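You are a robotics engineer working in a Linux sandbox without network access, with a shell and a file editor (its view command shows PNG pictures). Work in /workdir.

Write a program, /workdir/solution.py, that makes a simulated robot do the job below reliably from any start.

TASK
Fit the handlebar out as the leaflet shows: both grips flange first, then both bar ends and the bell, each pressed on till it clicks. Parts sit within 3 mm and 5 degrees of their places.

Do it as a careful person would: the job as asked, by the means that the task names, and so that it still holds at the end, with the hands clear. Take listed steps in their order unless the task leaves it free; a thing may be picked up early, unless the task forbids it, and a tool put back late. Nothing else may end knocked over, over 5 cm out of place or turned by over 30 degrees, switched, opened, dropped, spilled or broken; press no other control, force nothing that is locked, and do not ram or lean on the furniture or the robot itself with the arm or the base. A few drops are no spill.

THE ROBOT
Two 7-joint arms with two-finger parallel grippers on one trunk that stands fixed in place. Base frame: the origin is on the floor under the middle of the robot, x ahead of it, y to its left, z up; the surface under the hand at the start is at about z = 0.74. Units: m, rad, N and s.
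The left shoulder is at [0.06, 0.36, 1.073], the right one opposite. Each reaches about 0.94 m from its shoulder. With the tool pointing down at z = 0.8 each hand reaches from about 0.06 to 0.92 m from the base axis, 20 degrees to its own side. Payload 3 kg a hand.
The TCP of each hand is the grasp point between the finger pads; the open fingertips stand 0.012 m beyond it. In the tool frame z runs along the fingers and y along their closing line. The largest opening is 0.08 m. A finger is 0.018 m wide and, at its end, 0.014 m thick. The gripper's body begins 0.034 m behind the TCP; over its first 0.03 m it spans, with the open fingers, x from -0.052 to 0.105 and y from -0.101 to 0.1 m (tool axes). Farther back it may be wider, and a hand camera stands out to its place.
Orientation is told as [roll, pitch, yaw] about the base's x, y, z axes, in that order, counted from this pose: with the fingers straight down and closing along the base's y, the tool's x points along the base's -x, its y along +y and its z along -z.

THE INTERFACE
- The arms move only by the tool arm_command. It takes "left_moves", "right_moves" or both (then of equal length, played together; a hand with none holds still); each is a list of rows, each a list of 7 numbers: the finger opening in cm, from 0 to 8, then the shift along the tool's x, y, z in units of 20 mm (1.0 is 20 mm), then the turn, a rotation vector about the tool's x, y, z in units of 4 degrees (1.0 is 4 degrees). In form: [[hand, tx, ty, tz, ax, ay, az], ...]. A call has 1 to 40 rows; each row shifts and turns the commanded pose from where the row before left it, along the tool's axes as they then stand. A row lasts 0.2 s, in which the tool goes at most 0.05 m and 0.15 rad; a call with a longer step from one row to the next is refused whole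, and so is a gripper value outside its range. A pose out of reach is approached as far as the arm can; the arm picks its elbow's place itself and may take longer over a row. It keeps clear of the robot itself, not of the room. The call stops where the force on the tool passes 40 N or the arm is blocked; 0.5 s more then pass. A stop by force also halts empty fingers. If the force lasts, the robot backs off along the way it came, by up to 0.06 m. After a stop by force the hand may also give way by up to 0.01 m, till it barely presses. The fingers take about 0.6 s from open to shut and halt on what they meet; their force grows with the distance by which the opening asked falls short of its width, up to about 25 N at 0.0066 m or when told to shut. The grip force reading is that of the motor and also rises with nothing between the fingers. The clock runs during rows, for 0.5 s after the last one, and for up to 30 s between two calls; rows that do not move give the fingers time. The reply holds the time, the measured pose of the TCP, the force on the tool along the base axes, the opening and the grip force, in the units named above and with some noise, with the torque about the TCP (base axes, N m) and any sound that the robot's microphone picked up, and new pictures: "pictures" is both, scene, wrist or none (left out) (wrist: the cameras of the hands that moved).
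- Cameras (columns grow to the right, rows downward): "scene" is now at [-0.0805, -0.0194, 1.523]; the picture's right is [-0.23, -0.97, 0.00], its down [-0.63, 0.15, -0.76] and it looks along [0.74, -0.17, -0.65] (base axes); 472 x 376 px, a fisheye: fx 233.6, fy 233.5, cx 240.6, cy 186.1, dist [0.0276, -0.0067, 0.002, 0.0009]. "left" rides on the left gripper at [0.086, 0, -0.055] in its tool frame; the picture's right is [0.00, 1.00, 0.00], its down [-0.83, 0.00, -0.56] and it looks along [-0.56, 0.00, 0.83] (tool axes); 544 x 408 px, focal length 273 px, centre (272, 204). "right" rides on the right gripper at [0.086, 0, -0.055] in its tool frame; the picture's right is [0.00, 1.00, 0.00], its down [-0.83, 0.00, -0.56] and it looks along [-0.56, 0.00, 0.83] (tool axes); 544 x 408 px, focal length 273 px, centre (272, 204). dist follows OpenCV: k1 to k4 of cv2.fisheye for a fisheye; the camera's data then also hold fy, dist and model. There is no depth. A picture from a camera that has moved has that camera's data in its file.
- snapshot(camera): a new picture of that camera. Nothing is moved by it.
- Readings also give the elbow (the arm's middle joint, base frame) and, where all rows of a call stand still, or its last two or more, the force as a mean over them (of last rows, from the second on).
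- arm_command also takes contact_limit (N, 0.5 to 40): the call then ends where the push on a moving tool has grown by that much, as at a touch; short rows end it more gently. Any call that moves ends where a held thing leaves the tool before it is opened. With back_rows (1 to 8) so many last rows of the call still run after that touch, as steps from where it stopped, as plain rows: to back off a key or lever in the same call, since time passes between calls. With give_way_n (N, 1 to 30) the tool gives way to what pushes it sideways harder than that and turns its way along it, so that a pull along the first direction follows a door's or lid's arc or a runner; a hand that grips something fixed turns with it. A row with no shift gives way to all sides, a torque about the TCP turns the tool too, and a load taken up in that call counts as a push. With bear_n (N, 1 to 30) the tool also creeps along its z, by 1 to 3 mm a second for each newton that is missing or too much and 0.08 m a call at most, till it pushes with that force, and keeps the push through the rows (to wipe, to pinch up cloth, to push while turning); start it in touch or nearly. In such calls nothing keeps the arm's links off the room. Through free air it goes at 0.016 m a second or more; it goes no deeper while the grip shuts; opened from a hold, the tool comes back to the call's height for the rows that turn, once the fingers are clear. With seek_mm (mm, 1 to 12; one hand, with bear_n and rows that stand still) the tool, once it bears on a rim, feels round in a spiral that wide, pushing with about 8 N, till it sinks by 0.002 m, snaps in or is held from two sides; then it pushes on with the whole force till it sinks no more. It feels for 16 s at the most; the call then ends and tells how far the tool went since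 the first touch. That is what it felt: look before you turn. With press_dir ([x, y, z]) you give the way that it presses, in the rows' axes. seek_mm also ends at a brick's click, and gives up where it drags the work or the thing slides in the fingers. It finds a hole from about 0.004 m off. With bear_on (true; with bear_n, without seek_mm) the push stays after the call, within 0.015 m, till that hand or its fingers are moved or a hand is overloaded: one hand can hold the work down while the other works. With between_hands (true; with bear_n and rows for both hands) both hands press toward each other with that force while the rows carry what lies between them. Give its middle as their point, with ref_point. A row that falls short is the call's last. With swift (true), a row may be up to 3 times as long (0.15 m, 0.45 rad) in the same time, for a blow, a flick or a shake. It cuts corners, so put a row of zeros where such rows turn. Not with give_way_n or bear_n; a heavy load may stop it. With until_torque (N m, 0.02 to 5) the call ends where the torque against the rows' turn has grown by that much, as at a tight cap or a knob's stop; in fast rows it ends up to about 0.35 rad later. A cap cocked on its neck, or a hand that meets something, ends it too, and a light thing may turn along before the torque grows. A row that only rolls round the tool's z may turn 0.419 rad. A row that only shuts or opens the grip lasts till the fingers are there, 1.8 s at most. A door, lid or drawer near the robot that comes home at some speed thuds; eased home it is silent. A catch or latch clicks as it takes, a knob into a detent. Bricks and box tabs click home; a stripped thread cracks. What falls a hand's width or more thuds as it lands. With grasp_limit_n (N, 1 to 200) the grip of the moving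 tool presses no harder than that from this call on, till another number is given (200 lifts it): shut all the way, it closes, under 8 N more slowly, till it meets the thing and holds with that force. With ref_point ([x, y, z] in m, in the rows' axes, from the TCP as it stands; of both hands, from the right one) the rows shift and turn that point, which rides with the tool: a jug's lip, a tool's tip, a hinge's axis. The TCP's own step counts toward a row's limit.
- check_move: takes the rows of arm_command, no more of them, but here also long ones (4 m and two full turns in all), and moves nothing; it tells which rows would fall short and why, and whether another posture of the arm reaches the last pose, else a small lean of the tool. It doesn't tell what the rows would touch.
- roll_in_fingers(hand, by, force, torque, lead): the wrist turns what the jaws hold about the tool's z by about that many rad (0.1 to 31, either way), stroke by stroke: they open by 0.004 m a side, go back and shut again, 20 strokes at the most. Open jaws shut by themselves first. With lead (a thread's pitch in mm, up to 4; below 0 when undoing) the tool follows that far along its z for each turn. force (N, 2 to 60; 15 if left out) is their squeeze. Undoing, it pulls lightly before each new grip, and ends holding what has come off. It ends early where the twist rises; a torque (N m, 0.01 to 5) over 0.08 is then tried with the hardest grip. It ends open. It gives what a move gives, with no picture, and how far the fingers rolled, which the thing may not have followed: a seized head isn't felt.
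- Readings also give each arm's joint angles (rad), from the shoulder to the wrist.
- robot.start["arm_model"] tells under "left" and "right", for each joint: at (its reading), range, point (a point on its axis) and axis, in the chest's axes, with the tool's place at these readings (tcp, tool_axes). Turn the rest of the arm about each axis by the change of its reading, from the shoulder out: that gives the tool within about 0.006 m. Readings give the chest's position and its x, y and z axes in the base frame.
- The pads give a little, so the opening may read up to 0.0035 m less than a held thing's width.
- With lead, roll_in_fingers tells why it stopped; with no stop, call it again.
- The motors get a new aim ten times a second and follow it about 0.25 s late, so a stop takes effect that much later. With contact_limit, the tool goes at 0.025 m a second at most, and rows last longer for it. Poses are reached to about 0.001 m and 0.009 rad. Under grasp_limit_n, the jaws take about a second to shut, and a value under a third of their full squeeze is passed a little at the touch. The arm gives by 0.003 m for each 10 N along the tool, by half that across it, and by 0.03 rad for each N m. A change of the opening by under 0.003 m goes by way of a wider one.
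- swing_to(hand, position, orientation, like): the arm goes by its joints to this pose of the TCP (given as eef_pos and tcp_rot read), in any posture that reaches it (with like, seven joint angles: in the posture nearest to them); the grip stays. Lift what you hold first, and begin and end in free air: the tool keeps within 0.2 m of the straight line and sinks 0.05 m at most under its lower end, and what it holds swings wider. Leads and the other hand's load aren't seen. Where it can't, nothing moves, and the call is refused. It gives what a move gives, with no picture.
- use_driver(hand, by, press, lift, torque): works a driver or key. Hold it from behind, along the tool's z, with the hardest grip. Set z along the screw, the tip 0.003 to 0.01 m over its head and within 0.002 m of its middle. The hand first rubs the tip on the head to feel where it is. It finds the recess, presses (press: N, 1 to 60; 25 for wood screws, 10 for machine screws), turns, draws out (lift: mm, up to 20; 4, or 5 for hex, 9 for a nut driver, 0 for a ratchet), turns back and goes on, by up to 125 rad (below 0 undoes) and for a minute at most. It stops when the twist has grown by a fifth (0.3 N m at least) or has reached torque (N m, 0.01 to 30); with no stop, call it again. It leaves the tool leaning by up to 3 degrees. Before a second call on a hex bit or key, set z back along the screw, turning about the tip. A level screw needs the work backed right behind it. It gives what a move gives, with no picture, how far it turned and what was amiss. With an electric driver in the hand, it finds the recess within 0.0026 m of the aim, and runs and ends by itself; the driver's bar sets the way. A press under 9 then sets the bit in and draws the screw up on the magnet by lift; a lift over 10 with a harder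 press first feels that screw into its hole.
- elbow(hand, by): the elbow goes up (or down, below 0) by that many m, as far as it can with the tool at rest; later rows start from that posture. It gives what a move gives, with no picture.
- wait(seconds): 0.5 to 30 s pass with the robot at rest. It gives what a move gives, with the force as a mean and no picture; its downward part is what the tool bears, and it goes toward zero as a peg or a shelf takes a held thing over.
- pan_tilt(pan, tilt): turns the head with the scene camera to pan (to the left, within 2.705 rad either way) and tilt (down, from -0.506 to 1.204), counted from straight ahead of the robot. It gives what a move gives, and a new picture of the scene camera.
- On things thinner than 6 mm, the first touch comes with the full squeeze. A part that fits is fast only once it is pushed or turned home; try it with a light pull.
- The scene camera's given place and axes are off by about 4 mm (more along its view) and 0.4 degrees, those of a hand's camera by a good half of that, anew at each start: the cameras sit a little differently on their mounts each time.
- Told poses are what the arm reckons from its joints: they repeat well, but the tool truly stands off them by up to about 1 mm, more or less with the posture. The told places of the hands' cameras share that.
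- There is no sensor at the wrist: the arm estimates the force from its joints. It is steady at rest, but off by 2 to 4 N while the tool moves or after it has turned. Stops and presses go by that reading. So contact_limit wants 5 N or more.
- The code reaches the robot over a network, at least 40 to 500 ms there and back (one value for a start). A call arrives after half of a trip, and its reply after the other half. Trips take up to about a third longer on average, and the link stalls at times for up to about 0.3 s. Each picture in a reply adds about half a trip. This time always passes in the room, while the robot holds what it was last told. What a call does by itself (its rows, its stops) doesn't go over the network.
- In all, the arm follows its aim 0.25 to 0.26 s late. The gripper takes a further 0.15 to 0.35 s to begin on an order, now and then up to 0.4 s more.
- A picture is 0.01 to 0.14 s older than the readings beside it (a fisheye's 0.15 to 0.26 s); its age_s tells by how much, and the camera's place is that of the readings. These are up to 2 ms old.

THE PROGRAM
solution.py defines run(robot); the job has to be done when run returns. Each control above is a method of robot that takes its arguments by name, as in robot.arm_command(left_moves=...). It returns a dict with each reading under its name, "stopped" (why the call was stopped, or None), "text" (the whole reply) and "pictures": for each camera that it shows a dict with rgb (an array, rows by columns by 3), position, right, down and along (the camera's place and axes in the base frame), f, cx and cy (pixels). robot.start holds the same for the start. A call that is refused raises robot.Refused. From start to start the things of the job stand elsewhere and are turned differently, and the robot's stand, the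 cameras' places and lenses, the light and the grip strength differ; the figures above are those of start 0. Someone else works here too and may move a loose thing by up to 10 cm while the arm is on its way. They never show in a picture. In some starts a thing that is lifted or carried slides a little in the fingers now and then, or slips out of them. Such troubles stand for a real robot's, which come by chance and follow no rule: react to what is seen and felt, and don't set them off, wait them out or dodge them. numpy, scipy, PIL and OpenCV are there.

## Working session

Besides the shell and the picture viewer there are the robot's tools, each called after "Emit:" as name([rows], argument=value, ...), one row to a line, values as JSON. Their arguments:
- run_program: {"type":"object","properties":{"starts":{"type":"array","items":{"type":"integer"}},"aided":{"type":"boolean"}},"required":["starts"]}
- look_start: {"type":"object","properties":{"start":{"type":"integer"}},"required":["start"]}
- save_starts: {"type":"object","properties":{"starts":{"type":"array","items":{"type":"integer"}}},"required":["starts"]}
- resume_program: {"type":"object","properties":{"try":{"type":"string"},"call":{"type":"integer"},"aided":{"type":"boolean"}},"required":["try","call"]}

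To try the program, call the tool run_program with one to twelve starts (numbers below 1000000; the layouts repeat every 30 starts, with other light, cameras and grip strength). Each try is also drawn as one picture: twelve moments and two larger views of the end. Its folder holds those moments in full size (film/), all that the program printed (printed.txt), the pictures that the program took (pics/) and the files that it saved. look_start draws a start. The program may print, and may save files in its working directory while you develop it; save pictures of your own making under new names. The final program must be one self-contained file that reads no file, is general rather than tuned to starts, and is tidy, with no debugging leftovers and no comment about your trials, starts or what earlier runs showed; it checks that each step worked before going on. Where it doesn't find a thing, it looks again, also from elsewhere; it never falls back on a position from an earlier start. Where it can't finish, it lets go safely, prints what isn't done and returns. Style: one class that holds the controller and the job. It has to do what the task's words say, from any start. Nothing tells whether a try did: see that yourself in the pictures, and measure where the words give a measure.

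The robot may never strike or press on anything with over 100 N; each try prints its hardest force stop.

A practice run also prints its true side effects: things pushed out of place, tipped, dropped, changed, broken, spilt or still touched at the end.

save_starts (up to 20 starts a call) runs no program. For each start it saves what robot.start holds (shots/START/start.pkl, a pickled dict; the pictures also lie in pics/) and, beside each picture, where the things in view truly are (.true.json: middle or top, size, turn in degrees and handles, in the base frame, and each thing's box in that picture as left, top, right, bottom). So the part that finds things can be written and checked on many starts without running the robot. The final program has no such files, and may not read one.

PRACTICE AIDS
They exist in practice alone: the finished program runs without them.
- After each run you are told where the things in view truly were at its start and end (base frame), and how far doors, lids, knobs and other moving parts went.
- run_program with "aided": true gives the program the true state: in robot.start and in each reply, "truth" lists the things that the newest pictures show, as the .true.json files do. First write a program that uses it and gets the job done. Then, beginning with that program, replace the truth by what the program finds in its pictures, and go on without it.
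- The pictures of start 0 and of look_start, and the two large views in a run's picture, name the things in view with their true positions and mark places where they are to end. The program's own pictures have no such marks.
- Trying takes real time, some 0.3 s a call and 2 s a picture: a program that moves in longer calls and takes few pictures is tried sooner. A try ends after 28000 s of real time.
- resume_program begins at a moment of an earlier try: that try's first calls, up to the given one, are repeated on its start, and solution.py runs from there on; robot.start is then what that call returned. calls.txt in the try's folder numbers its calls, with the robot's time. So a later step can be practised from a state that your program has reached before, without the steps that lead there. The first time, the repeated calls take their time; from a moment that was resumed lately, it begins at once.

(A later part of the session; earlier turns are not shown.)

```bash
cd /workdir && cat src/vision.py
```

```text
"""Fits out a handlebar: both grips, then both bar ends, then the bell, each pressed on till it clicks.

The parts and the bar are bodies of revolution. Their outlines are fitted to the pictures of the hand
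cameras, which gives the pose of a part where it lies, its pose in the fingers and the pose of the bar.
"""
import re
from contextlib import suppress
from itertools import product
from types import SimpleNamespace as Record

import cv2
import numpy as np
from scipy.spatial.transform import Rotation

MM = 0.001
DEGREE = np.pi / 180
X, Y, Z = np.eye(3)
DOWN = np.diag([-1.0, 1.0, -1.0])
Setback = RuntimeError  # raised where a step does not work out


# Poses

def unit(v):
    return v / np.maximum(np.linalg.norm(v, axis=-1, keepdims=True), 1e-12)


def turn(vector):
    return Rotation.from_rotvec(vector).as_matrix()


def angle(a, b):
    return np.arccos(np.clip(unit(a) @ unit(b), -1, 1))


def frame(axis, hint=Z):
    """The rotation whose z is axis and whose x is as near to hint as can be."""
    z = unit(axis)
    x = hint - z * (hint @ z)
    x = unit(x if np.linalg.norm(x) > 0.05 else X - z * z[0])
    return np.column_stack([x, np.cross(z, x), z])


def pose(p, R):
    return Record(p=np.array(p, float), R=np.array(R, float))


def chain(a, b):
    return pose(a.p + a.R @ b.p, a.R @ b.R)


def inverse(a):
    return pose(-a.R.T @ a.p, a.R.T)


def shifted(a, offset):
    return pose(a.p + offset, a.R)


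# The kit. Sizes are in mm; a part's z is the way it is pressed on.

def lathe(profile, rims=(), origin=(0, 0, 0), axis=Z):
    """A body of revolution: its profile and the circular edges that show, as (height, radius)."""
    return Record(profile=np.array(profile, float) * MM, rims=np.array(rims, float).reshape(-1, 2) * MM,
                  at=pose(np.array(origin) * MM, frame(axis)))


def ring(start, end, radius):
    return lathe([(start, radius), (end, radius)], list(product((start, end), (radius, 11.14))), axis=Y)


def hsv(image):
    return cv2.cvtColor(image / 255, cv2.COLOR_RGB2HSV).transpose(2, 0, 1)


def orange(image):
    hue, saturation, value = hsv(image)
    return np.float32((hue > 5) & (hue < 28) & (saturation > 0.62) & (value > 0.15))


def brass(image):
    hue, saturation, value = hsv(image)
    return np.float32((hue > 30) & (hue < 60) & (saturation > 0.6) & (value > 0.15))


def black(image):
    return -1.5 * np.log(np.clip(image.max(2), 35, 130) / 130)


def white(image):
    _, saturation, value = hsv(image)
    return np.clip(4 * (value - 0.35), 0, 1) * (saturation < 0.33)


def slate(image):
    _, saturation, value = hsv(image)
    return np.float32((saturation < 0.25) & (value < 0.55))


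BAR = [lathe([(-211.7, 11.14), (211.7, 11.14)], list(product((-211.7, 211.7), (11.14, 8.9))), axis=Y),
       ring(-92.1, -87.5, 14.19), ring(87.5, 92.1, 14.19), ring(-23.9, 23.9, 16.15), ring(48.2, 64, 13.24),
       lathe([(8, 8.9), (17.3, 8.9), (17.3, 4.05), (26.8, 4.05)], [(17.3, 8.9), (17.3, 4.05), (26.8, 4.05)],
             origin=(0, 56.1, 0)),
       lathe([(-85, 14.9), (-12, 14.9)])]
BAR_HEIGHT = 125 * MM
STEM = 110 * MM  # from the bar down to where it rocks in its socket
SOCKET_HEIGHT = 20 * MM
# The board, and the socket and the cradles on it: x and y from the bar's foot, and the three sizes.
BOARD = (-60, 0, 320, 880, 12)
FIXTURES = [(0, 0, 57, 57, 41), (-140, 170, 31, 84, 12), (-140, -170, 31, 84, 12), (-140, 320, 31, 26, 12),
            (-140, -320, 31, 26, 12)]

# tilt: the degrees of its z from straight up once it is on the bar.
# holds: where along its z a part is gripped to be fitted; spare_holds also serve to lay it down anew.
# rests: how it can lie on a level surface, as (degrees of its z from straight up, height of its origin).
# marks: circles on its surface, as (height, radius, whether they are of the part's colour).
GRIP = Record(
    name='grip', colour=orange, length=120 * MM, width=31.7 * MM, middle=0.0, tip=60 * MM, travel=120 * MM,
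    tilt=90, holds=(0, -15, 15, -30, 30), spare_holds=(-45, 45),
    rests=[(88, 17.9), (0, 60), (180, 60)],
    marks=[(-40, 15.85, True), (0, 15.85, True), (40, 15.85, True)],
    model=[lathe([(-59.95, 15.85), (55.9, 15.85), (55.9, 19.85), (59.95, 19.85)],
                 [(-59.95, 15.85), (-59.95, 11.1), (55.9, 19.85), (59.95, 19.85)])])
BAR_END = Record(
    name='bar end', colour=black, length=31 * MM, width=31.4 * MM, middle=0.0, tip=18 * MM, travel=18 * MM,
    tilt=90, holds=(-10.5,), spare_holds=(-6, -2, 1),
    rests=[(90, 15.7), (117, 13.9), (0, 13.2), (180, 18)], marks=[],
    model=[lathe([(-13.15, 13.78), (-11.1, 15.69), (0, 15.69), (0, 8.52), (16.55, 8.52), (18.02, 7.04)],
                 [(-13.15, 13.78), (-11.1, 15.69), (0, 15.69), (16.55, 8.52), (18.02, 7.04)])])
BELL = Record(
    name='bell', colour=brass, length=40 * MM, width=39.8 * MM, middle=-18 * MM, tip=0.0, travel=9.5 * MM,
    tilt=180, holds=(-14, -17), spare_holds=(-10, -6),
    rests=[(180, 0), (150, 8.5), (106, 16.2), (90, 19.9), (60, 27), (25, 32), (0, 34)],
    marks=[(-30.5, 11.4, True), (-24.7, 17.7, True), (-14, 19.92, True), (-0.5, 8, False), (-0.5, 13, False)],
    model=[lathe([(-34.2, 3), (-33.2, 3), (-32.2, 7.5), (-30.5, 11.4), (-27.9, 15), (-24.7, 17.7), (-21.1, 19.4),
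                  (-17.5, 19.92), (-10.6, 19.92), (-10.6, 17.1), (-0.5, 17.1)],
                 [(-34.2, 3), (-10.6, 19.92), (-0.5, 17.1), (-0.5, 4.4)])])


# Outlines of models, and what hides them

def cones(model, at):
    """A model as rows of cone sections: base, axis, length and the two radii."""
    rows = []
    for piece in model:
        here = chain(at, piece.at)
        axis = here.R[:, 2]
        rows += [[*(here.p + s0 * axis), *axis, s1 - s0, r0, r1]
                 for (s0, r0), (s1, r1) in zip(piece.profile[:-1], piece.profile[1:]) if s1 > s0]
    return np.array(rows)


def finger_cones(tool, gap):
    """The fingers as cones that block the hand camera's sight."""
    rows, y = [], gap / 2 / MM
    for side, (a, b, radius) in product((-1, 1), (((0, y - 1, 1.5), (0, y + 17, 1.5), 13),
                                                  ((0, y + 11, -4), (0, y + 26, -30), 13),
                                                  ((0, y + 8, -36), (0, y + 40, -36), 16))):
        a, b = (tool.p + tool.R @ (np.array(v) * [MM, side * MM, MM]) for v in (a, b))
        rows.append([*a, *unit(b - a), np.linalg.norm(b - a), radius * MM, radius * MM])
    return np.array(rows)


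def hidden(points, eye, solids, margin=0.15 * MM):
    """For each point, whether the line from it to the eye passes through one of the cones."""
    base, axis, length, r0, r1 = solids[:, :3], solids[:, 3:6], *solids[:, 6:].T
    q, d = points[:, None] - base, (eye - points)[:, None]
    s, ds = (q * axis).sum(2), (d * axis).sum(2)
    ds = np.where(abs(ds) < 1e-9, 1e-9, ds)
    ends = np.sort([-s / ds, (length - s) / ds], axis=0)
    t0 = np.maximum(ends[0], 3 * margin / np.linalg.norm(d, axis=2))
    t1 = np.minimum(ends[1], 1)
    slope = (r1 - r0) / length
    r, dr = r0 - margin + slope * s, slope * ds
    a = (d * d).sum(2) - ds ** 2 - dr ** 2
    b = (q * d).sum(2) - s * ds - r * dr
    c = (q * q).sum(2) - s ** 2 - r ** 2
    deepest = np.clip(-b / np.maximum(a, 1e-12), t0, t1)
    least = np.min([(a * t + 2 * b) * t + c for t in (t0, t1, deepest)], axis=0)
    return ((t1 > t0) & (least < 0)).any(1)


def outline(model, at, eye, spacing):
    """Points on the rims and the silhouette of a model, and their tangents."""
    found = []
    for piece in model:
        here = chain(at, piece.at)
        e = here.R.T @ (eye - here.p)
        rise, flare = np.diff(piece.profile, axis=0).T
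        s, r = piece.profile[:-1].T
        # A strip of the surface faces the eye within this angle of the eye's bearing.
        facing = np.arccos(np.clip((r * rise + flare * (e[2] - s))
                                   / np.maximum(np.hypot(e[0], e[1]) * rise, 1e-12), -1, 1))
        runs = [(rim, rim, 0, np.pi) for rim in piece.rims]
        runs += [(a, b, limb, limb) for a, b, limb in zip(piece.profile, piece.profile[1:], facing) if 0 < limb < np.pi]
        runs += [(corner, corner, one, other) for corner, one, other in zip(piece.profile[1:], facing, facing[1:])
                 if one != other and not (piece.rims == corner).all(1).any()]
        for (a, b, first, last), side in product(runs, (-1, 1)):
            count = round((np.linalg.norm(b - a) + a[1] * abs(last - first)) / spacing)
            t = (np.arange(count)[:, None] + 0.5) / max(count, 1)
            around = np.arctan2(e[1], e[0]) + side * (first + t * (last - first))
            out = np.cos(around) * X + np.sin(around) * Y
            height, radius = np.hsplit(a + t * (b - a), 2)
            tangents = out @ [Y, -X, 0 * Z] if first != last else unit((b - a)[0] * Z + (b - a)[1] * out)
            found.append((here.p + (radius * out + height * Z) @ here.R.T, tangents @ here.R.T))
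    return [np.concatenate(column) for column in zip(*found)]


def pad_edges(gap):
    """Points on the finger pads' edges in the tool frame, their tangents and outward directions."""
    rows = []
    for side in (-1, 1):
        back, shank = side * (gap / 2 / MM + 9.44), side * (gap / 2 / MM + 8.15)
        rows += [((9.1, back, -3.8), (9.1, back, 7.5), (0, side, 0)),
                 ((6.1, shank, -5.8), (-5.9, shank, -5.8), (0, side, 0)),
                 ((9.1, back - 2 * side, 9.5), (9.1, back - 7 * side, 9.5), (0, 0, 1)),
                 ((-7.9, back - side, -5.8), (-7.9, back - 6 * side, -5.8), (-1, 0, 0))]
    a, b, out = np.repeat(np.array(rows), 12, axis=0).transpose(1, 0, 2)
    t = np.tile(np.linspace(0, 1, 12), len(rows))[:, None]
    return (a + t * (b - a)) * MM, unit(b - a), out


# Pictures. A view holds an image, its camera and the cones that block its sight.

WIDE = (8, 6, 4, 3, 2, 1.5, 1.5)  # how many pixels far edges are sought, round by round
NARROW = (3, 3, 2, 2, 1.5, 1.5)
FIXED = (1e-6, 1e-5)  # the spread of a pose that is only to be scored


def behind(view, model, at):
    """The view with a model in the way."""
    return Record(**{**vars(view), 'blocks': np.vstack([view.blocks, cones(model, at)])})


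def project(view, points):
    q = (points - view.camera.p) @ view.camera.R
    return view.centre + view.f * q[..., :2] / np.maximum(q[..., 2:], 1e-3)


def in_picture(view, pixels):
    return ((pixels > 3) & (pixels < np.array(view.image.shape[1::-1]) - 4)).all(-1)


def sample(image, pixels):
    return cv2.remap(image, np.float32(pixels), None, cv2.INTER_LINEAR, borderMode=cv2.BORDER_REPLICATE)


def normals(view, points, tangents):
    return unit((project(view, points + 1e-4 * tangents) - project(view, points))[:, ::-1] * [1, -1])


def seen_outline(model, at, view, spacing):
    """The outline points that the view can see, and their normals in the picture."""
    points, tangents = outline(model, at, view.camera.p, spacing)
    keep = in_picture(view, project(view, points))
    keep[keep] = ~hidden(points[keep], view.camera.p, np.vstack([cones(model, at), view.blocks]))
    return points[keep], normals(view, points[keep], tangents[keep])


def nearest_edges(image, pixels, n, reach):
    """Along each normal, the offset in pixels to the best colour edge within reach, and its contrast."""
    offsets = np.arange(-reach - 1.5, reach + 1.6, 0.5)
    line = pixels[:, None] + offsets[:, None] * n[:, None]
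    beside = (n[:, ::-1] * [1, -1])[:, None]
    profile = sum(sample(image, line + k * beside) for k in (-1, 0, 1)) / 3
    jump = np.sqrt(((profile[:, 4:] - profile[:, :-4]) ** 2).mean(2))
    offsets = offsets[3:-3]
    left, middle, right = jump[:, :-2], jump[:, 1:-1], jump[:, 2:]
    merit = np.sqrt(middle) * ((middle >= left) & (middle > right)) * np.exp(-0.5 * (offsets / reach) ** 2)
    best = np.arange(len(n)), merit.argmax(1)
    fine = 0.25 * (right[best] - left[best]) / np.maximum(2 * middle[best] - left[best] - right[best], 1e-6)
    offset = offsets[best[1]] + np.clip(fine, -0.25, 0.25)
    edge = pixels[:, None] + offset[:, None, None] * n[:, None]
    askew = np.sqrt(((sample(image, edge + beside) - sample(image, edge - beside)) ** 2).mean((1, 2)))
    return offset, middle[best] * (merit[best] > 0) * (askew < 0.6 * middle[best] + 2)


def jacobian(view, points, n, pivot):
    """How far the points move along their normals, in pixels, for a shift and a turn about the pivot."""
    q = (points - view.camera.p) @ view.camera.R
    slope = np.column_stack([n, -(n * q[:, :2]).sum(1) / q[:, 2]]) * view.f / q[:, 2:] @ view.camera.R.T
    return np.hstack([slope, np.cross(points - pivot, slope)])


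def robust_step(J, miss, weight, spread, drift, scale):
    """The shift and turn that best undo the misses, heedless of outliers and held back by the spread."""
    prior, step = np.diag(np.repeat(spread, 3) ** -2.0), np.zeros(6)
    for widen in (4, 2, 1.4, 1, 1):
        w = weight / (1 + ((miss - J @ step) / (scale * widen)) ** 2) ** 2 / (2 * scale) ** 2
        step = np.linalg.solve(J.T * w @ J + prior, J.T @ (w * miss) - prior @ drift)
    return step


def nudged(at, step):
    return pose(at.p + step[:3], turn(step[3:]) @ at.R)


def calibrate(view, tool, gap):
    """Moves the view's camera to where the open finger pads show it to be; gives the share of edges that agree."""
    points, tangents, out = (v @ tool.R.T for v in pad_edges(gap))
    points = points + tool.p
    pixels, n = project(view, points), normals(view, points, tangents)
    n *= np.sign(((project(view, points + MM * out) - pixels) * n).sum(1))[:, None]
    shifts = np.mgrid[-30:31, -30:31].reshape(2, -1, 1).transpose(1, 2, 0)
    shade = np.log(view.image.mean(2) + 10)
    for pad in np.split(np.arange(len(points)), 2):
        moved = pixels[pad] + shifts
        contrast = sample(shade, moved + 2 * n[pad]) - sample(shade, moved - 2 * n[pad])
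        pixels[pad] += shifts[np.clip(contrast, -1, 0.6).mean(1).argmax()]
    drift = np.zeros(6)
    for reach in (3, 3, 2, 1.5):
        offset, contrast = nearest_edges(view.image, pixels, n, reach)
        miss = ((pixels - project(view, points)) * n).sum(1) + offset
        step = robust_step(-jacobian(view, points, n, view.camera.p), miss, np.clip(contrast / 30, 0, 1),
                           (2.5 * MM, 0.004), drift, max(0.4, np.median(abs(miss)) / 2))
        drift += step
        view.camera = nudged(view.camera, step)
        pixels = project(view, points)
    return np.mean(abs(miss) < 0.8)


def matches(model, at, view, reach):
    """For the outline of a model: its jacobian, and the offset and contrast of the picture's edges near it."""
    pixel = np.linalg.norm(at.p - view.camera.p) / view.f
    points, n = seen_outline(model, at, view, np.clip(3 * pixel, MM, 3 * MM))
    if not len(points):
        return np.zeros((0, 6)), np.zeros(0), np.zeros(0)
    offset, contrast = nearest_edges(view.image, project(view, points), n, reach)
    depth = (points - view.camera.p) @ view.camera.R[:, 2]
    beyond = points + n @ view.camera.R.T[:2] * ((offset + 2 * np.sign(offset)) * depth / view.f)[:, None]
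    own = ~hidden(beyond, view.camera.p, view.blocks)
    return jacobian(view, points, n, at.p)[own], offset[own], contrast[own]


def refine(model, guess, views, spread=(0.02, 0.5), reaches=WIDE):
    """The pose near guess whose outline lies on the views' edges, with the share that does as its score."""
    at, drift = pose(guess.p, guess.R), np.zeros(6)
    for reach in reaches:
        J, miss, contrast = map(np.concatenate, zip(*(matches(model, at, view, reach) for view in views)))
        if len(miss) < 20:
            return Record(p=guess.p, R=guess.R, score=0.0)
        step = robust_step(J, miss, np.clip(contrast / 12, 0, 1) ** 2, spread, drift, max(0.5, reach / 3))
        drift += step
        at = nudged(at, step)
    at.score = np.mean((abs(miss - J @ step) < 0.8) * np.clip(contrast / 6, 0, 1))
    return at


def best_fit(model, guesses, views, spread):
    return max((refine(model, guess, views, spread, reaches) for guess, reaches in product(guesses, (WIDE, NARROW))),
               key=lambda fit: fit.score)


def colour_match(part, at, view):
    """1 where the part's marks have the colours they should in the view, down to 0 where none has."""
    if not part.marks:
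        return 1.0
    around = np.arange(16) * np.pi / 8
    points = at.p + MM * np.array([(radius * np.cos(a), radius * np.sin(a), height)
                                   for height, radius, _ in part.marks for a in around]) @ at.R.T
    right = (part.colour(sample(view.image, project(view, points)[None]))[0] > 0.5) == np.repeat(
        [mark[2] for mark in part.marks], len(around))
    seen = ~hidden(points, view.camera.p, np.vstack([cones(part.model, at), view.blocks]))
    return min((right[seen].sum() + 1) / (0.6 * seen.sum() + 1), 1)


def locate(model, guesses, view, radius, grain, plane=(X, Y), spread=(0.01, 0.3), judge=lambda at: 1):
    """Slides each guess about in a plane over the picture's edges, refines the likeliest and gives the best."""
    steps = np.arange(-(radius // grain), radius // grain + 1) * grain
    shifts = np.array(list(product(steps, steps))) @ np.array(plane)
    width = max(1.0, 0.7 * grain * view.f / np.linalg.norm(guesses[0].p - view.camera.p))
    image = cv2.GaussianBlur(view.image, (0, 0), width / 2)
    ranked = []
    for guess in guesses:
        points, n = seen_outline(model, guess, view, 2 * grain)
        if len(points) >= 10:
            pixels = project(view, points + shifts[:, None])
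            contrast = abs(sample(image, pixels + width * n) - sample(image, pixels - width * n)).mean(2)
            merit = (contrast / (contrast + 15)).mean(1)
            best = shifted(guess, shifts[merit.argmax()])
            ranked.append((merit.max() * judge(best), best))
    ranked.sort(key=lambda entry: -entry[0])
    reaches = np.maximum(np.array([3, 2, 1.5, 1, 0.5, 0, 0]) * width, 1.5).round(1)
    fits = [refine(model, guess, [view], spread, reaches) for _, guess in ranked[:6]]
    for fit in fits:
        fit.score *= judge(fit)
    return max(fits, key=lambda fit: fit.score, default=Record(p=guesses[0].p, R=guesses[0].R, score=0.0))


def blobs(view, colour, height, size):
    """Places on a level plane where the view shows a patch of that colour and size; those on the board first."""
    cell = 2.5 * MM
    x, y = np.mgrid[0.15:1.1:cell, -0.9:0.9:cell]
    points = np.dstack([x, y, np.full_like(x, height)])
    pixels = project(view, points)
    plan = cv2.morphologyEx(sample(colour(view.image), pixels), cv2.MORPH_TOPHAT, np.ones((35, 35)))
    plan = cv2.GaussianBlur(plan * in_picture(view, pixels), (0, 0), size / 4 / cell)
    peaks = (plan == cv2.dilate(plan, np.ones((15, 15)))) & (plan > 0.06)
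    board = cv2.blur(sample(slate(view.image), pixels), (61, 61))
    points = points[peaks][np.argsort(-(plan * (board + 0.1))[peaks])]
    return points[~hidden(points, view.camera.p, view.blocks)]


def locate_lying(part, guesses, view, radius, grain):
    """Locates a loose part, with a doubt going to the way it usually lies."""
    def judge(at):
        usual = abs(angle(at.R[:, 2], Z) / DEGREE - part.rests[0][0]) < 10
        return colour_match(part, at, view) * (1 if usual else 0.92)

    return locate(part.model, guesses, view, radius, grain, judge=judge)


def overlap(a, b):
    """Whether two located parts take up the same room."""
    cores = [at.p + (at.part.middle + np.linspace(-0.5, 0.5, 12)[:, None] * (at.part.length - at.part.width))
             * at.R[:, 2] for at in (a, b)]
    return np.linalg.norm(cores[0][:, None] - cores[1], axis=2).min() < 0.38 * (a.part.width + b.part.width)


def confirms(a, b):
    """Whether two fits from different views agree well enough to make up for a low score."""
    return overlap(a, b) and angle(a.R[:, 2], b.R[:, 2]) < 10 * DEGREE and a.score + b.score > 1.15


def resting_poses(part, place, floor):
    """The ways a part can lie on the floor with its middle over a place."""
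    poses = []
    for tilt, height in part.rests:
        count = 1 + int(2 * np.pi * np.sin(tilt * DEGREE) * part.length / (12 * MM))
        for yaw in np.arange(count) * 2 * np.pi / count:
            R = turn(yaw * Z) @ turn(tilt * DEGREE * Y)
            poses.append(pose([*(place - part.middle * R[:, 2])[:2], floor + height * MM], R))
    return poses
```

```bash
cd /workdir && sed -n 1,400p src/job.py
```

```text
# The hand and the arm

PAD = 3 * MM  # from the TCP to the middle of the pads
CAMERA = np.array([86, 0, -55]) * MM  # in the tool frame
PRESS = 24  # N, the most that a part is pressed on with
SWINGS, PITCHES = (turn(np.outer(np.arange(0, 360, 10) * DEGREE, axis)) for axis in (Z, Y))


def hand_boxes(opening):
    """The hand as columns that reach up from a least height over the TCP: x range, y range, height (mm)."""
    y = opening / 2 / MM
    fingers = [(-10, 10, y, y + 14, -11), (-11, 11, y, y + 20, 10), (-11, 11, y, y + 28, 22)]
    mirrored = [(x0, x1, -y1, -y0, h) for x0, x1, y0, y1, h in fingers]
    body = [(-24, 24, -104, 104, 34), (-53, -24, -25, 25, 44), (24, 112, -20, 20, 48), (-46, 46, -46, 92, 100),
            (-55, 55, -55, 55, 140)]
    return np.array(fingers + mirrored + body) * MM


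def lowest(tool, opening):
    """The height of the hand's lowest corner."""
    boxes = hand_boxes(opening)
    return tool.p[2] + min((boxes[:, [i, j, 4]] * [1, 1, -1] @ tool.R[2]).min() for i in (0, 1) for j in (2, 3))


def clearance(tool, opening, obstacles, floor):
    """The least distance from the hand, or its way in along the fingers, to the obstacle points and the floor."""
    boxes = hand_boxes(opening)
    x, y, z = ((obstacles - tool.p) @ tool.R).T[:, :, None]
    apart = np.array([np.maximum(boxes[:, 0] - x, x - boxes[:, 1]), np.maximum(boxes[:, 2] - y, y - boxes[:, 3]),
                      z + boxes[:, 4]])
    distance = np.linalg.norm(np.maximum(apart, 0), axis=0) + np.minimum(apart.max(0), 0)
    return min(distance.min(), 3 * (lowest(tool, opening) - floor - 2 * MM))


def crowding(room):
    """A cost for the room that is left round the hand."""
    return np.inf if room < -2 * MM else (max(10 * MM - room, 0) / (4 * MM)) ** 2


def surface(model, at):
    """Points spread over the surface of a model."""
    points = []
    for row in cones(model, at):
        axes, (length, r0, r1) = frame(row[3:6]), row[6:]
        t, around = (grid.reshape(-1, 1) for grid in np.meshgrid(
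            np.linspace(0, 1, 2 + int(length / (8 * MM))), np.arange(12) * np.pi / 6))
        out = np.cos(around) * X + np.sin(around) * Y
        points.append(row[:3] + ((r0 + t * (r1 - r0)) * out + t * length * Z) @ axes.T)
    return np.vstack(points)


def underside(part, axis):
    """How far a part with its z along that axis reaches below its origin."""
    return (part.model[0].profile @ [-axis[2], np.hypot(*axis[:2])]).max()


def block(x, y, *size):
    """Points spread through a box that stands on the plane z = 0."""
    xs, ys, zs = (np.linspace(-0.5, 0.5, 2 + side // 8) * side for side in size)
    return np.array(list(product(x + xs, y + ys, zs - zs[0]))) * MM


def rim(x, y, *size):
    """Points along the edge of a rectangle in the plane z = 0."""
    points = np.unique(block(x, y, *size, 0), axis=0)
    return points[((points == points.min(0)) | (points == points.max(0)))[:, :2].any(1)]


def shoulder(side):
    return np.array([0.06, 0.36 * side, 1.073])


def stretch(side, tool):
    """The distance from the shoulder to the wrist."""
    arm = tool.p - 0.207 * tool.R[:, 2] - shoulder(side)
    return np.linalg.norm(arm - 0.088 * unit(arm - tool.R[:, 2] * (arm @ tool.R[:, 2])))


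def within_reach(side, tool, limit, lean=0):
    """The tool leant by up to so many degrees, then drawn toward the shoulder, till the stretch is within limit."""
    inward = unit((shoulder(side) - tool.p) * [1, 1, 0])
    while stretch(side, tool) > limit:
        lean -= 2
        tool = (pose(tool.p, turn(2 * DEGREE * np.cross(Z, inward)) @ tool.R) if lean >= 0
                else shifted(tool, 5 * MM * inward))
    return tool


def heading(side, tool):
    """The tool's yaw, counted the way round that the last joint allows, and how far it is off mid-range."""
    R, arm = tool.R @ DOWN, tool.p - shoulder(side)
    middle = np.arctan2(arm[1], arm[0]) - side * 42 * DEGREE
    off = (np.arctan2(R[1, 0] - R[0, 1], R[0, 0] + R[1, 1]) - middle + np.pi) % (2 * np.pi) - np.pi
    return middle + off, off


def awkwardness(side, tool):
    """A cost for a tool pose: little for an upright hand in easy reach, infinite for one that can't be had."""
    lean, reach, twist = angle(tool.R[:, 2], -Z), stretch(side, tool), abs(heading(side, tool)[1])
    if lean > 72 * DEGREE or not 0.25 < reach < 0.708 or twist > 168 * DEGREE:
        return np.inf
    return (lean / (20 * DEGREE)) ** 2 + (twist / (130 * DEGREE)) ** 4 + (max(reach - 0.67, 0) / 0.025) ** 2


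def route(side, start, goal, stride):
    """The poses of even steps from start to goal."""
    yaws = [heading(side, at)[0] for at in (start, goal)]
    leans = [turn(-yaw * Z) @ at.R for yaw, at in zip(yaws, (start, goal))]
    change = Rotation.from_matrix(leans[1] @ leans[0].T).as_rotvec()
    count = 1 + int(max(np.linalg.norm(goal.p - start.p) / stride - 0.01,
                        (abs(yaws[1] - yaws[0]) + np.linalg.norm(change)) / 0.13))
    return [pose(start.p + t * (goal.p - start.p),
                 turn((yaws[0] + t * (yaws[1] - yaws[0])) * Z) @ turn(t * change) @ leans[0])
            for t in np.arange(1, count + 1) / count]


def backed(tool, distance):
    return shifted(tool, -distance * tool.R[:, 2])


def tool_for(target, held, near):
    """The tool pose, turned as little as can be from near, that brings a held part onto the target."""
    axis = near.R @ held.R[:, 2]
    R = turn(unit(np.cross(axis, target.R[:, 2])) * angle(axis, target.R[:, 2])) @ near.R
    return pose(target.p - R @ held.p, R)


def tools_round(target, held):
    """The tool poses all round the target's axis that bring a held part onto it from above."""
    turns = frame(target.R[:, 2]) @ SWINGS @ frame(held.R[:, 2], -Z).T
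    return [pose(target.p - R @ held.p, R) for R in turns[turns[:, 2, 2] < -0.6]]


def firm_holds(part):
    """The poses, each with a cost, that a part may have in the fingers to be pressed on."""
    for hold, pitch in product(part.holds, PITCHES):
        held = pose(PAD * Z - hold * MM * pitch[:, 2], pitch)
        end_on = angle(held.p + part.middle * pitch[:, 2] - CAMERA, pitch[:, 2]) / DEGREE
        yield held, abs(hold - part.holds[0]) / 20 + (max(abs(end_on - 90) - 62, 0) / 4) ** 2


def loose_holds(part):
    """The poses, each with a cost, that a part may have in the fingers to be laid down elsewhere."""
    for hold, pitch, aside in product(part.holds + part.spare_holds, PITCHES, (0, -4.5, 4.5, -12, 12)):
        touch = PAD * Z + aside * MM * pitch[:, 0]
        if -2 * MM < touch[2] < 8 * MM:
            yield pose(touch - hold * MM * pitch[:, 2], pitch), abs(hold - part.holds[0]) / 20 + (aside / 4) ** 2
    ends = part.model[0].profile[[0, -1], 0]
    for axis in (Y, -Y) if ends[1] - ends[0] < part.width else ():
        yield pose(PAD * Z - ends.mean() * axis, frame(axis)), 2


def laying(part, held):
    """A cost and a tool pose that set a held part down at the origin, tilted as near as can be to how it goes on."""
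    options = []
    for lean in np.arange(-70, 71, 2.5) * DEGREE:
        R = DOWN @ turn(lean * Y)
        axis = R @ held.R[:, 2]
        tool = pose(underside(part, axis) * Z - part.middle * axis * [1, 1, 0] - R @ held.p, R)
        fall = max(4 * MM - lowest(tool, 0.08), 0)
        cost = abs(angle(axis, Z) / DEGREE - part.tilt) + (lean / (20 * DEGREE)) ** 2 + (fall / (6 * MM)) ** 2
        options.append((cost, shifted(tool, fall * Z)))
    return min(options, key=lambda option: option[0])


def site(name, part, place, axis):
    """A place on the bar. Its tool is the pose in which a hand last pressed a part on there."""
    return Record(name=name, part=part, seat=pose(np.array(place) * MM, frame(axis)), hand=None, tool=None,
                  layings=0, misses=0, fast=False, done=False)


class Fitter:
    """Controls both arms and does the job."""

    def __init__(self, robot):
        self.robot, self.reading = robot, robot.start
        self.hands = [Record(name=name, side=side, opening=0.08, mount=None, part=None, held=None, docked=False,
                             stuck=False) for name, side in (('left', 1), ('right', -1))]
        for hand in self.hands:
            hand.aim = self.tool(hand)
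        self.sites = [site('left grip', GRIP, (0, 151.6, 0), -Y), site('right grip', GRIP, (0, -151.6, 0), Y),
                      site('left bar end', BAR_END, (0, 213.2, 0), -Y),
                      site('right bar end', BAR_END, (0, -213.2, 0), Y), site('bell', BELL, (0, 56.1, 17.9), -Z)]
        self.bar, self.bar_lost = None, False
        self.floor = 0.752
        self.loose, self.missed, self.bumps = [], [], []
        self.clicked = False

    # Moving

    def tool(self, hand):
        R = Rotation.from_euler('xyz', self.reading[hand.name + '_tcp_rot']).as_matrix()
        return pose(self.reading[hand.name + '_eef_pos'], R @ DOWN)

    def gap(self, hand):
        return self.reading[hand.name + '_finger_gap']

    def resistance(self, hand, direction):
        return -np.array(self.reading[hand.name + '_wrist_force']) @ direction

    @staticmethod
    def rows(hand, path):
        """The argument of arm_command that takes a hand from its present aim along the path."""
        steps = [chain(inverse(a), b) for a, b in zip([hand.aim] + path, path)]
        return {hand.name + '_moves': [
            [100 * hand.opening, *(step.p / 0.02).tolist(),
             *(Rotation.from_matrix(step.R).as_rotvec() / (4 * DEGREE)).tolist()] for step in steps]}

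    def move(self, hand, *goals, stride=0.03, rest=0, pictures='none', **limit):
        """Moves through the goals. With a contact_limit, tells whether it got there; any other stop is a setback."""
        path = [step for a, b in zip((hand.aim,) + goals, goals) for step in route(hand.side, a, b, stride)]
        path += [path[-1] if path else hand.aim] * rest
        while path:
            leg, path = path[:40], path[40:]
            self.reading = self.robot.arm_command(**self.rows(hand, leg), **limit,
                                                  pictures='none' if path else pictures)
            self.clicked |= bool(re.search(r'heard:.*(snap|click)', self.reading['text']))
            stopped, tool = self.reading['stopped'], self.tool(hand)
            touched = bool(stopped) and "row's line" in stopped
            short = 'out of reach' in self.reading['text'] or np.linalg.norm(tool.p - leg[-1].p) > 25 * MM
            if touched:
                way = unit(leg[-1].p - hand.aim.p)
                hand.aim = pose(hand.aim.p + (tool.p - hand.aim.p) @ way * way, leg[-1].R)
            else:
                hand.aim = tool if stopped or short else leg[-1]
            if hand.part and self.gap(hand) < 5 * MM:
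                raise Setback(f'the {hand.part.name} has slipped out of the fingers')
            if touched:
                return False
            if stopped or short and not self.reading.get('pictures'):
                hand.stuck = True
                raise Setback(f"the {hand.name} arm {stopped or 'fell short'}")
        return True

    def feel(self, hand, goal, stride=4 * MM, limit=8):
        """Goes straight to the goal unless it is stopped twice at the same place; tells whether it got there."""
        stop = None
        while not self.move(hand, goal, stride=stride, contact_limit=limit):
            if stop and np.linalg.norm(hand.aim.p - stop.p) < 3 * MM:
                return False
            stop = hand.aim
        return True

    def settle(self, hand, goal):
        """Moves to a pose in free air and takes out what the arm still misses it by."""
        self.move(hand, goal, stride=0.015)
        for _ in range(3):
            miss = goal.p - self.tool(hand).p
            if np.linalg.norm(miss) < 1.1 * MM:
                break
            self.move(hand, shifted(hand.aim, 0.7 * miss))

    def set_fingers(self, hand, opening):
        hand.opening = opening
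        self.move(hand, rest=4)

    def over_bar(self, hand, tool, margin):
        """The tool pose, raised if need be till the hand and what it holds are that far above the bar's axis."""
        bottom = lowest(tool, 0.08)
        if hand.part:
            at = chain(tool, hand.held)
            bottom = min(bottom, at.p[2] - underside(hand.part, at.R[:, 2]) + 10 * MM)
        return shifted(tool, max(self.floor + BAR_HEIGHT + margin - bottom, 0) * Z)

    def way_out(self, hand, tool):
        """The poses by which a hand is drawn back along its fingers and then up, till it can pass over the bar."""
        rise = self.over_bar(hand, tool, 64 * MM).p[2] - tool.p[2]
        back = backed(tool, min(rise, 0.1))
        return [back, self.over_bar(hand, back, 64 * MM)] if rise else []

    def way(self, hand, start, goal):
        """The poses by which a hand goes up, across and down to the goal."""
        return self.way_out(hand, start) + self.way_out(hand, goal)[::-1] + [goal]

    def travel(self, hand, goal, **options):
        self.make_way(hand)
        self.move(hand, *self.way(hand, hand.aim, goal), **options)

    def make_way(self, hand):
        self.park(self.hands[hand is self.hands[0]])

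    def rest_pose(self, hand):
        return pose([0.4, 0.4 * hand.side, self.floor + 0.3], DOWN)

    def parked(self, hand):
        return np.linalg.norm(hand.aim.p - self.rest_pose(hand).p) < 0.02

    def park(self, hand):
        if not self.parked(hand):
            self.move(hand, *self.way(hand, hand.aim, self.rest_pose(hand)))

    def untangle(self, hand):
        """Lifts a hand clear and swings it to its rest, with the arm in the posture that it began in."""
        with suppress(Setback):
            self.move(hand, *self.way_out(hand, hand.aim))
            self.move(hand, shifted(hand.aim, 60 * MM * Z))
        hand.stuck = False
        if self.over_bar(hand, hand.aim, 55 * MM).p[2] == hand.aim.p[2]:
            self.reading = self.robot.swing_to(hand=hand.name, position=self.rest_pose(hand).p.tolist(),
                                               orientation=[0, 0, 0], like=self.robot.start[hand.name + '_joint angles'])
            hand.aim = self.tool(hand)

    def reaches(self, hand, *goals):
        """Whether the arm could travel to the goals one after the other."""
        self.make_way(hand)
        corners = [at for start, goal in zip((hand.aim,) + goals, goals) for at in self.way(hand, start, goal)]
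        path = [step for a, b in zip([hand.aim] + corners, corners) for step in route(hand.side, a, b, 0.3)[::-6][::-1]]
        return 'short' not in self.robot.check_move(**self.rows(hand, path))['text']

    # Seeing

    def view(self, hand):
        """The hand camera's picture in the last reading."""
        shot, tool = self.reading['pictures'][hand.name], self.tool(hand)
        told = pose(shot['position'], np.column_stack([shot['right'], shot['down'], shot['along']]))
        return Record(image=np.float32(shot['rgb']), camera=chain(tool, hand.mount) if hand.mount else told,
                      f=shot['f'], centre=np.array([shot['cx'], shot['cy']]) - 0.5, tool=tool,
                      blocks=finger_cones(tool, self.gap(hand)))

    def look(self, hand, *goals):
        self.move(hand, *goals, rest=1, pictures='wrist')
        return self.view(hand)

    def look_from(self, hand, tool):
        self.travel(hand, tool, rest=1, pictures='wrist')
        return self.view(hand)

    def calibrate_camera(self, hand, nearer):
        """Learns how the camera sits on its mount from where it sees the open fingers; gives the view."""
        view = self.look(hand, pose([0.6 - nearer, 0.2 * hand.side, self.floor + 0.36], turn(0.25 * Y) @ DOWN))
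        if not hand.mount and calibrate(view, view.tool, self.gap(hand)) > 0.75:
            hand.mount = chain(inverse(view.tool), view.camera)
        return view

    def assembly(self):
        """The model of the bar with the parts that are on it."""
        return BAR + [Record(profile=piece.profile, rims=piece.rims, at=chain(place.seat, piece.at))
                      for place in self.sites if place.done for piece in place.part.model]

    def past_bar(self, view):
        return behind(view, self.assembly(), self.bar)

    def find_bar(self, views):
        """Looks for the bar over its white socket; tells whether it was found."""
        model = self.assembly()
        for view in views:
            for place in blobs(view, white, self.floor + SOCKET_HEIGHT, 55 * MM)[:3]:
                guesses = [pose(place + (BAR_HEIGHT - SOCKET_HEIGHT) * Z, turn(yaw * DEGREE * Z))
                           for yaw in range(-44, 45, 2)]
                found = locate(model, guesses, view, 36 * MM, 3 * MM, spread=(0.01, 0.05))
                if found.score > 0.6:
                    self.bar, self.floor = found, found.p[2] - BAR_HEIGHT
                    return True
        return False

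    def sightings(self, part, view):
        """The loose parts of this kind that a view shows; they are noted as well."""
        view = self.past_bar(view)
        places = blobs(view, part.colour, self.floor + 18 * MM, part.length)
        local = (places - self.bar.p) @ self.bar.R
        places = places[(places[:, 0] < self.bar.p[0] + 0.18) & (abs(local[:, :2]).max(1) > 35 * MM)]
        fits = [locate_lying(part, resting_poses(part, place, self.ground(place) + 2 * MM), view,
                             max(part.length / 3, part.width / 2), part.length / 30 + 0.5 * MM) for place in places[:3]]
        fits = sorted((fit for fit in fits if fit.score > 0.5), key=lambda fit: fit.score)
        for fit in fits:
            fit.part, fit.views = part, [view]
            self.loose = [other for other in self.loose if not overlap(other, fit)
                          or other.part is not part and other.score > fit.score] + [fit]
        return fits

    def survey(self, views):
        self.loose = []
        for part, view in product((GRIP, BELL, BAR_END), views):
            self.sightings(part, view)

    def overlook(self, hand, place, height, yaw=0.0):
        """A tool pose in reach from which the camera looks down on a place."""
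        return within_reach(hand.side, pose([*place[:2], self.floor + height], turn(yaw * Z) @ DOWN), 0.69)

    def look_about(self, sweep):
        """Views of the whole board, from other places in each sweep."""
        x, y, yaw = ((-0.15, 0.2, 0), (-0.28, 0.3, 0), (-0.05, 0.3, -90))[sweep]
        return [self.look_from(hand, self.overlook(hand, self.bar.p + [x, y * hand.side, 0], 0.33,
                                                   yaw * DEGREE * hand.side)) for hand in self.hands]

    def doubts(self, thing):
        """How often a hand has failed to get hold of this part at this place."""
        return sum(other.part is thing.part and overlap(other, thing) for other in self.missed)

    def find(self, place):
        """A close look at the loose part that is to go to a site. A doubtful one waits till more has been seen."""
        part, seat = place.part, chain(self.bar, place.seat)
        for sweep in range(4):
            if sweep:
                self.survey(self.look_about(sweep - 1))
            known = [other for other in self.loose if other.part is part and min(self.doubts(other), 3) <= sweep]
            known.sort(key=lambda other: abs(other.p[1] - seat.p[1]) - other.score + self.doubts(other))
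            for other in known:
```

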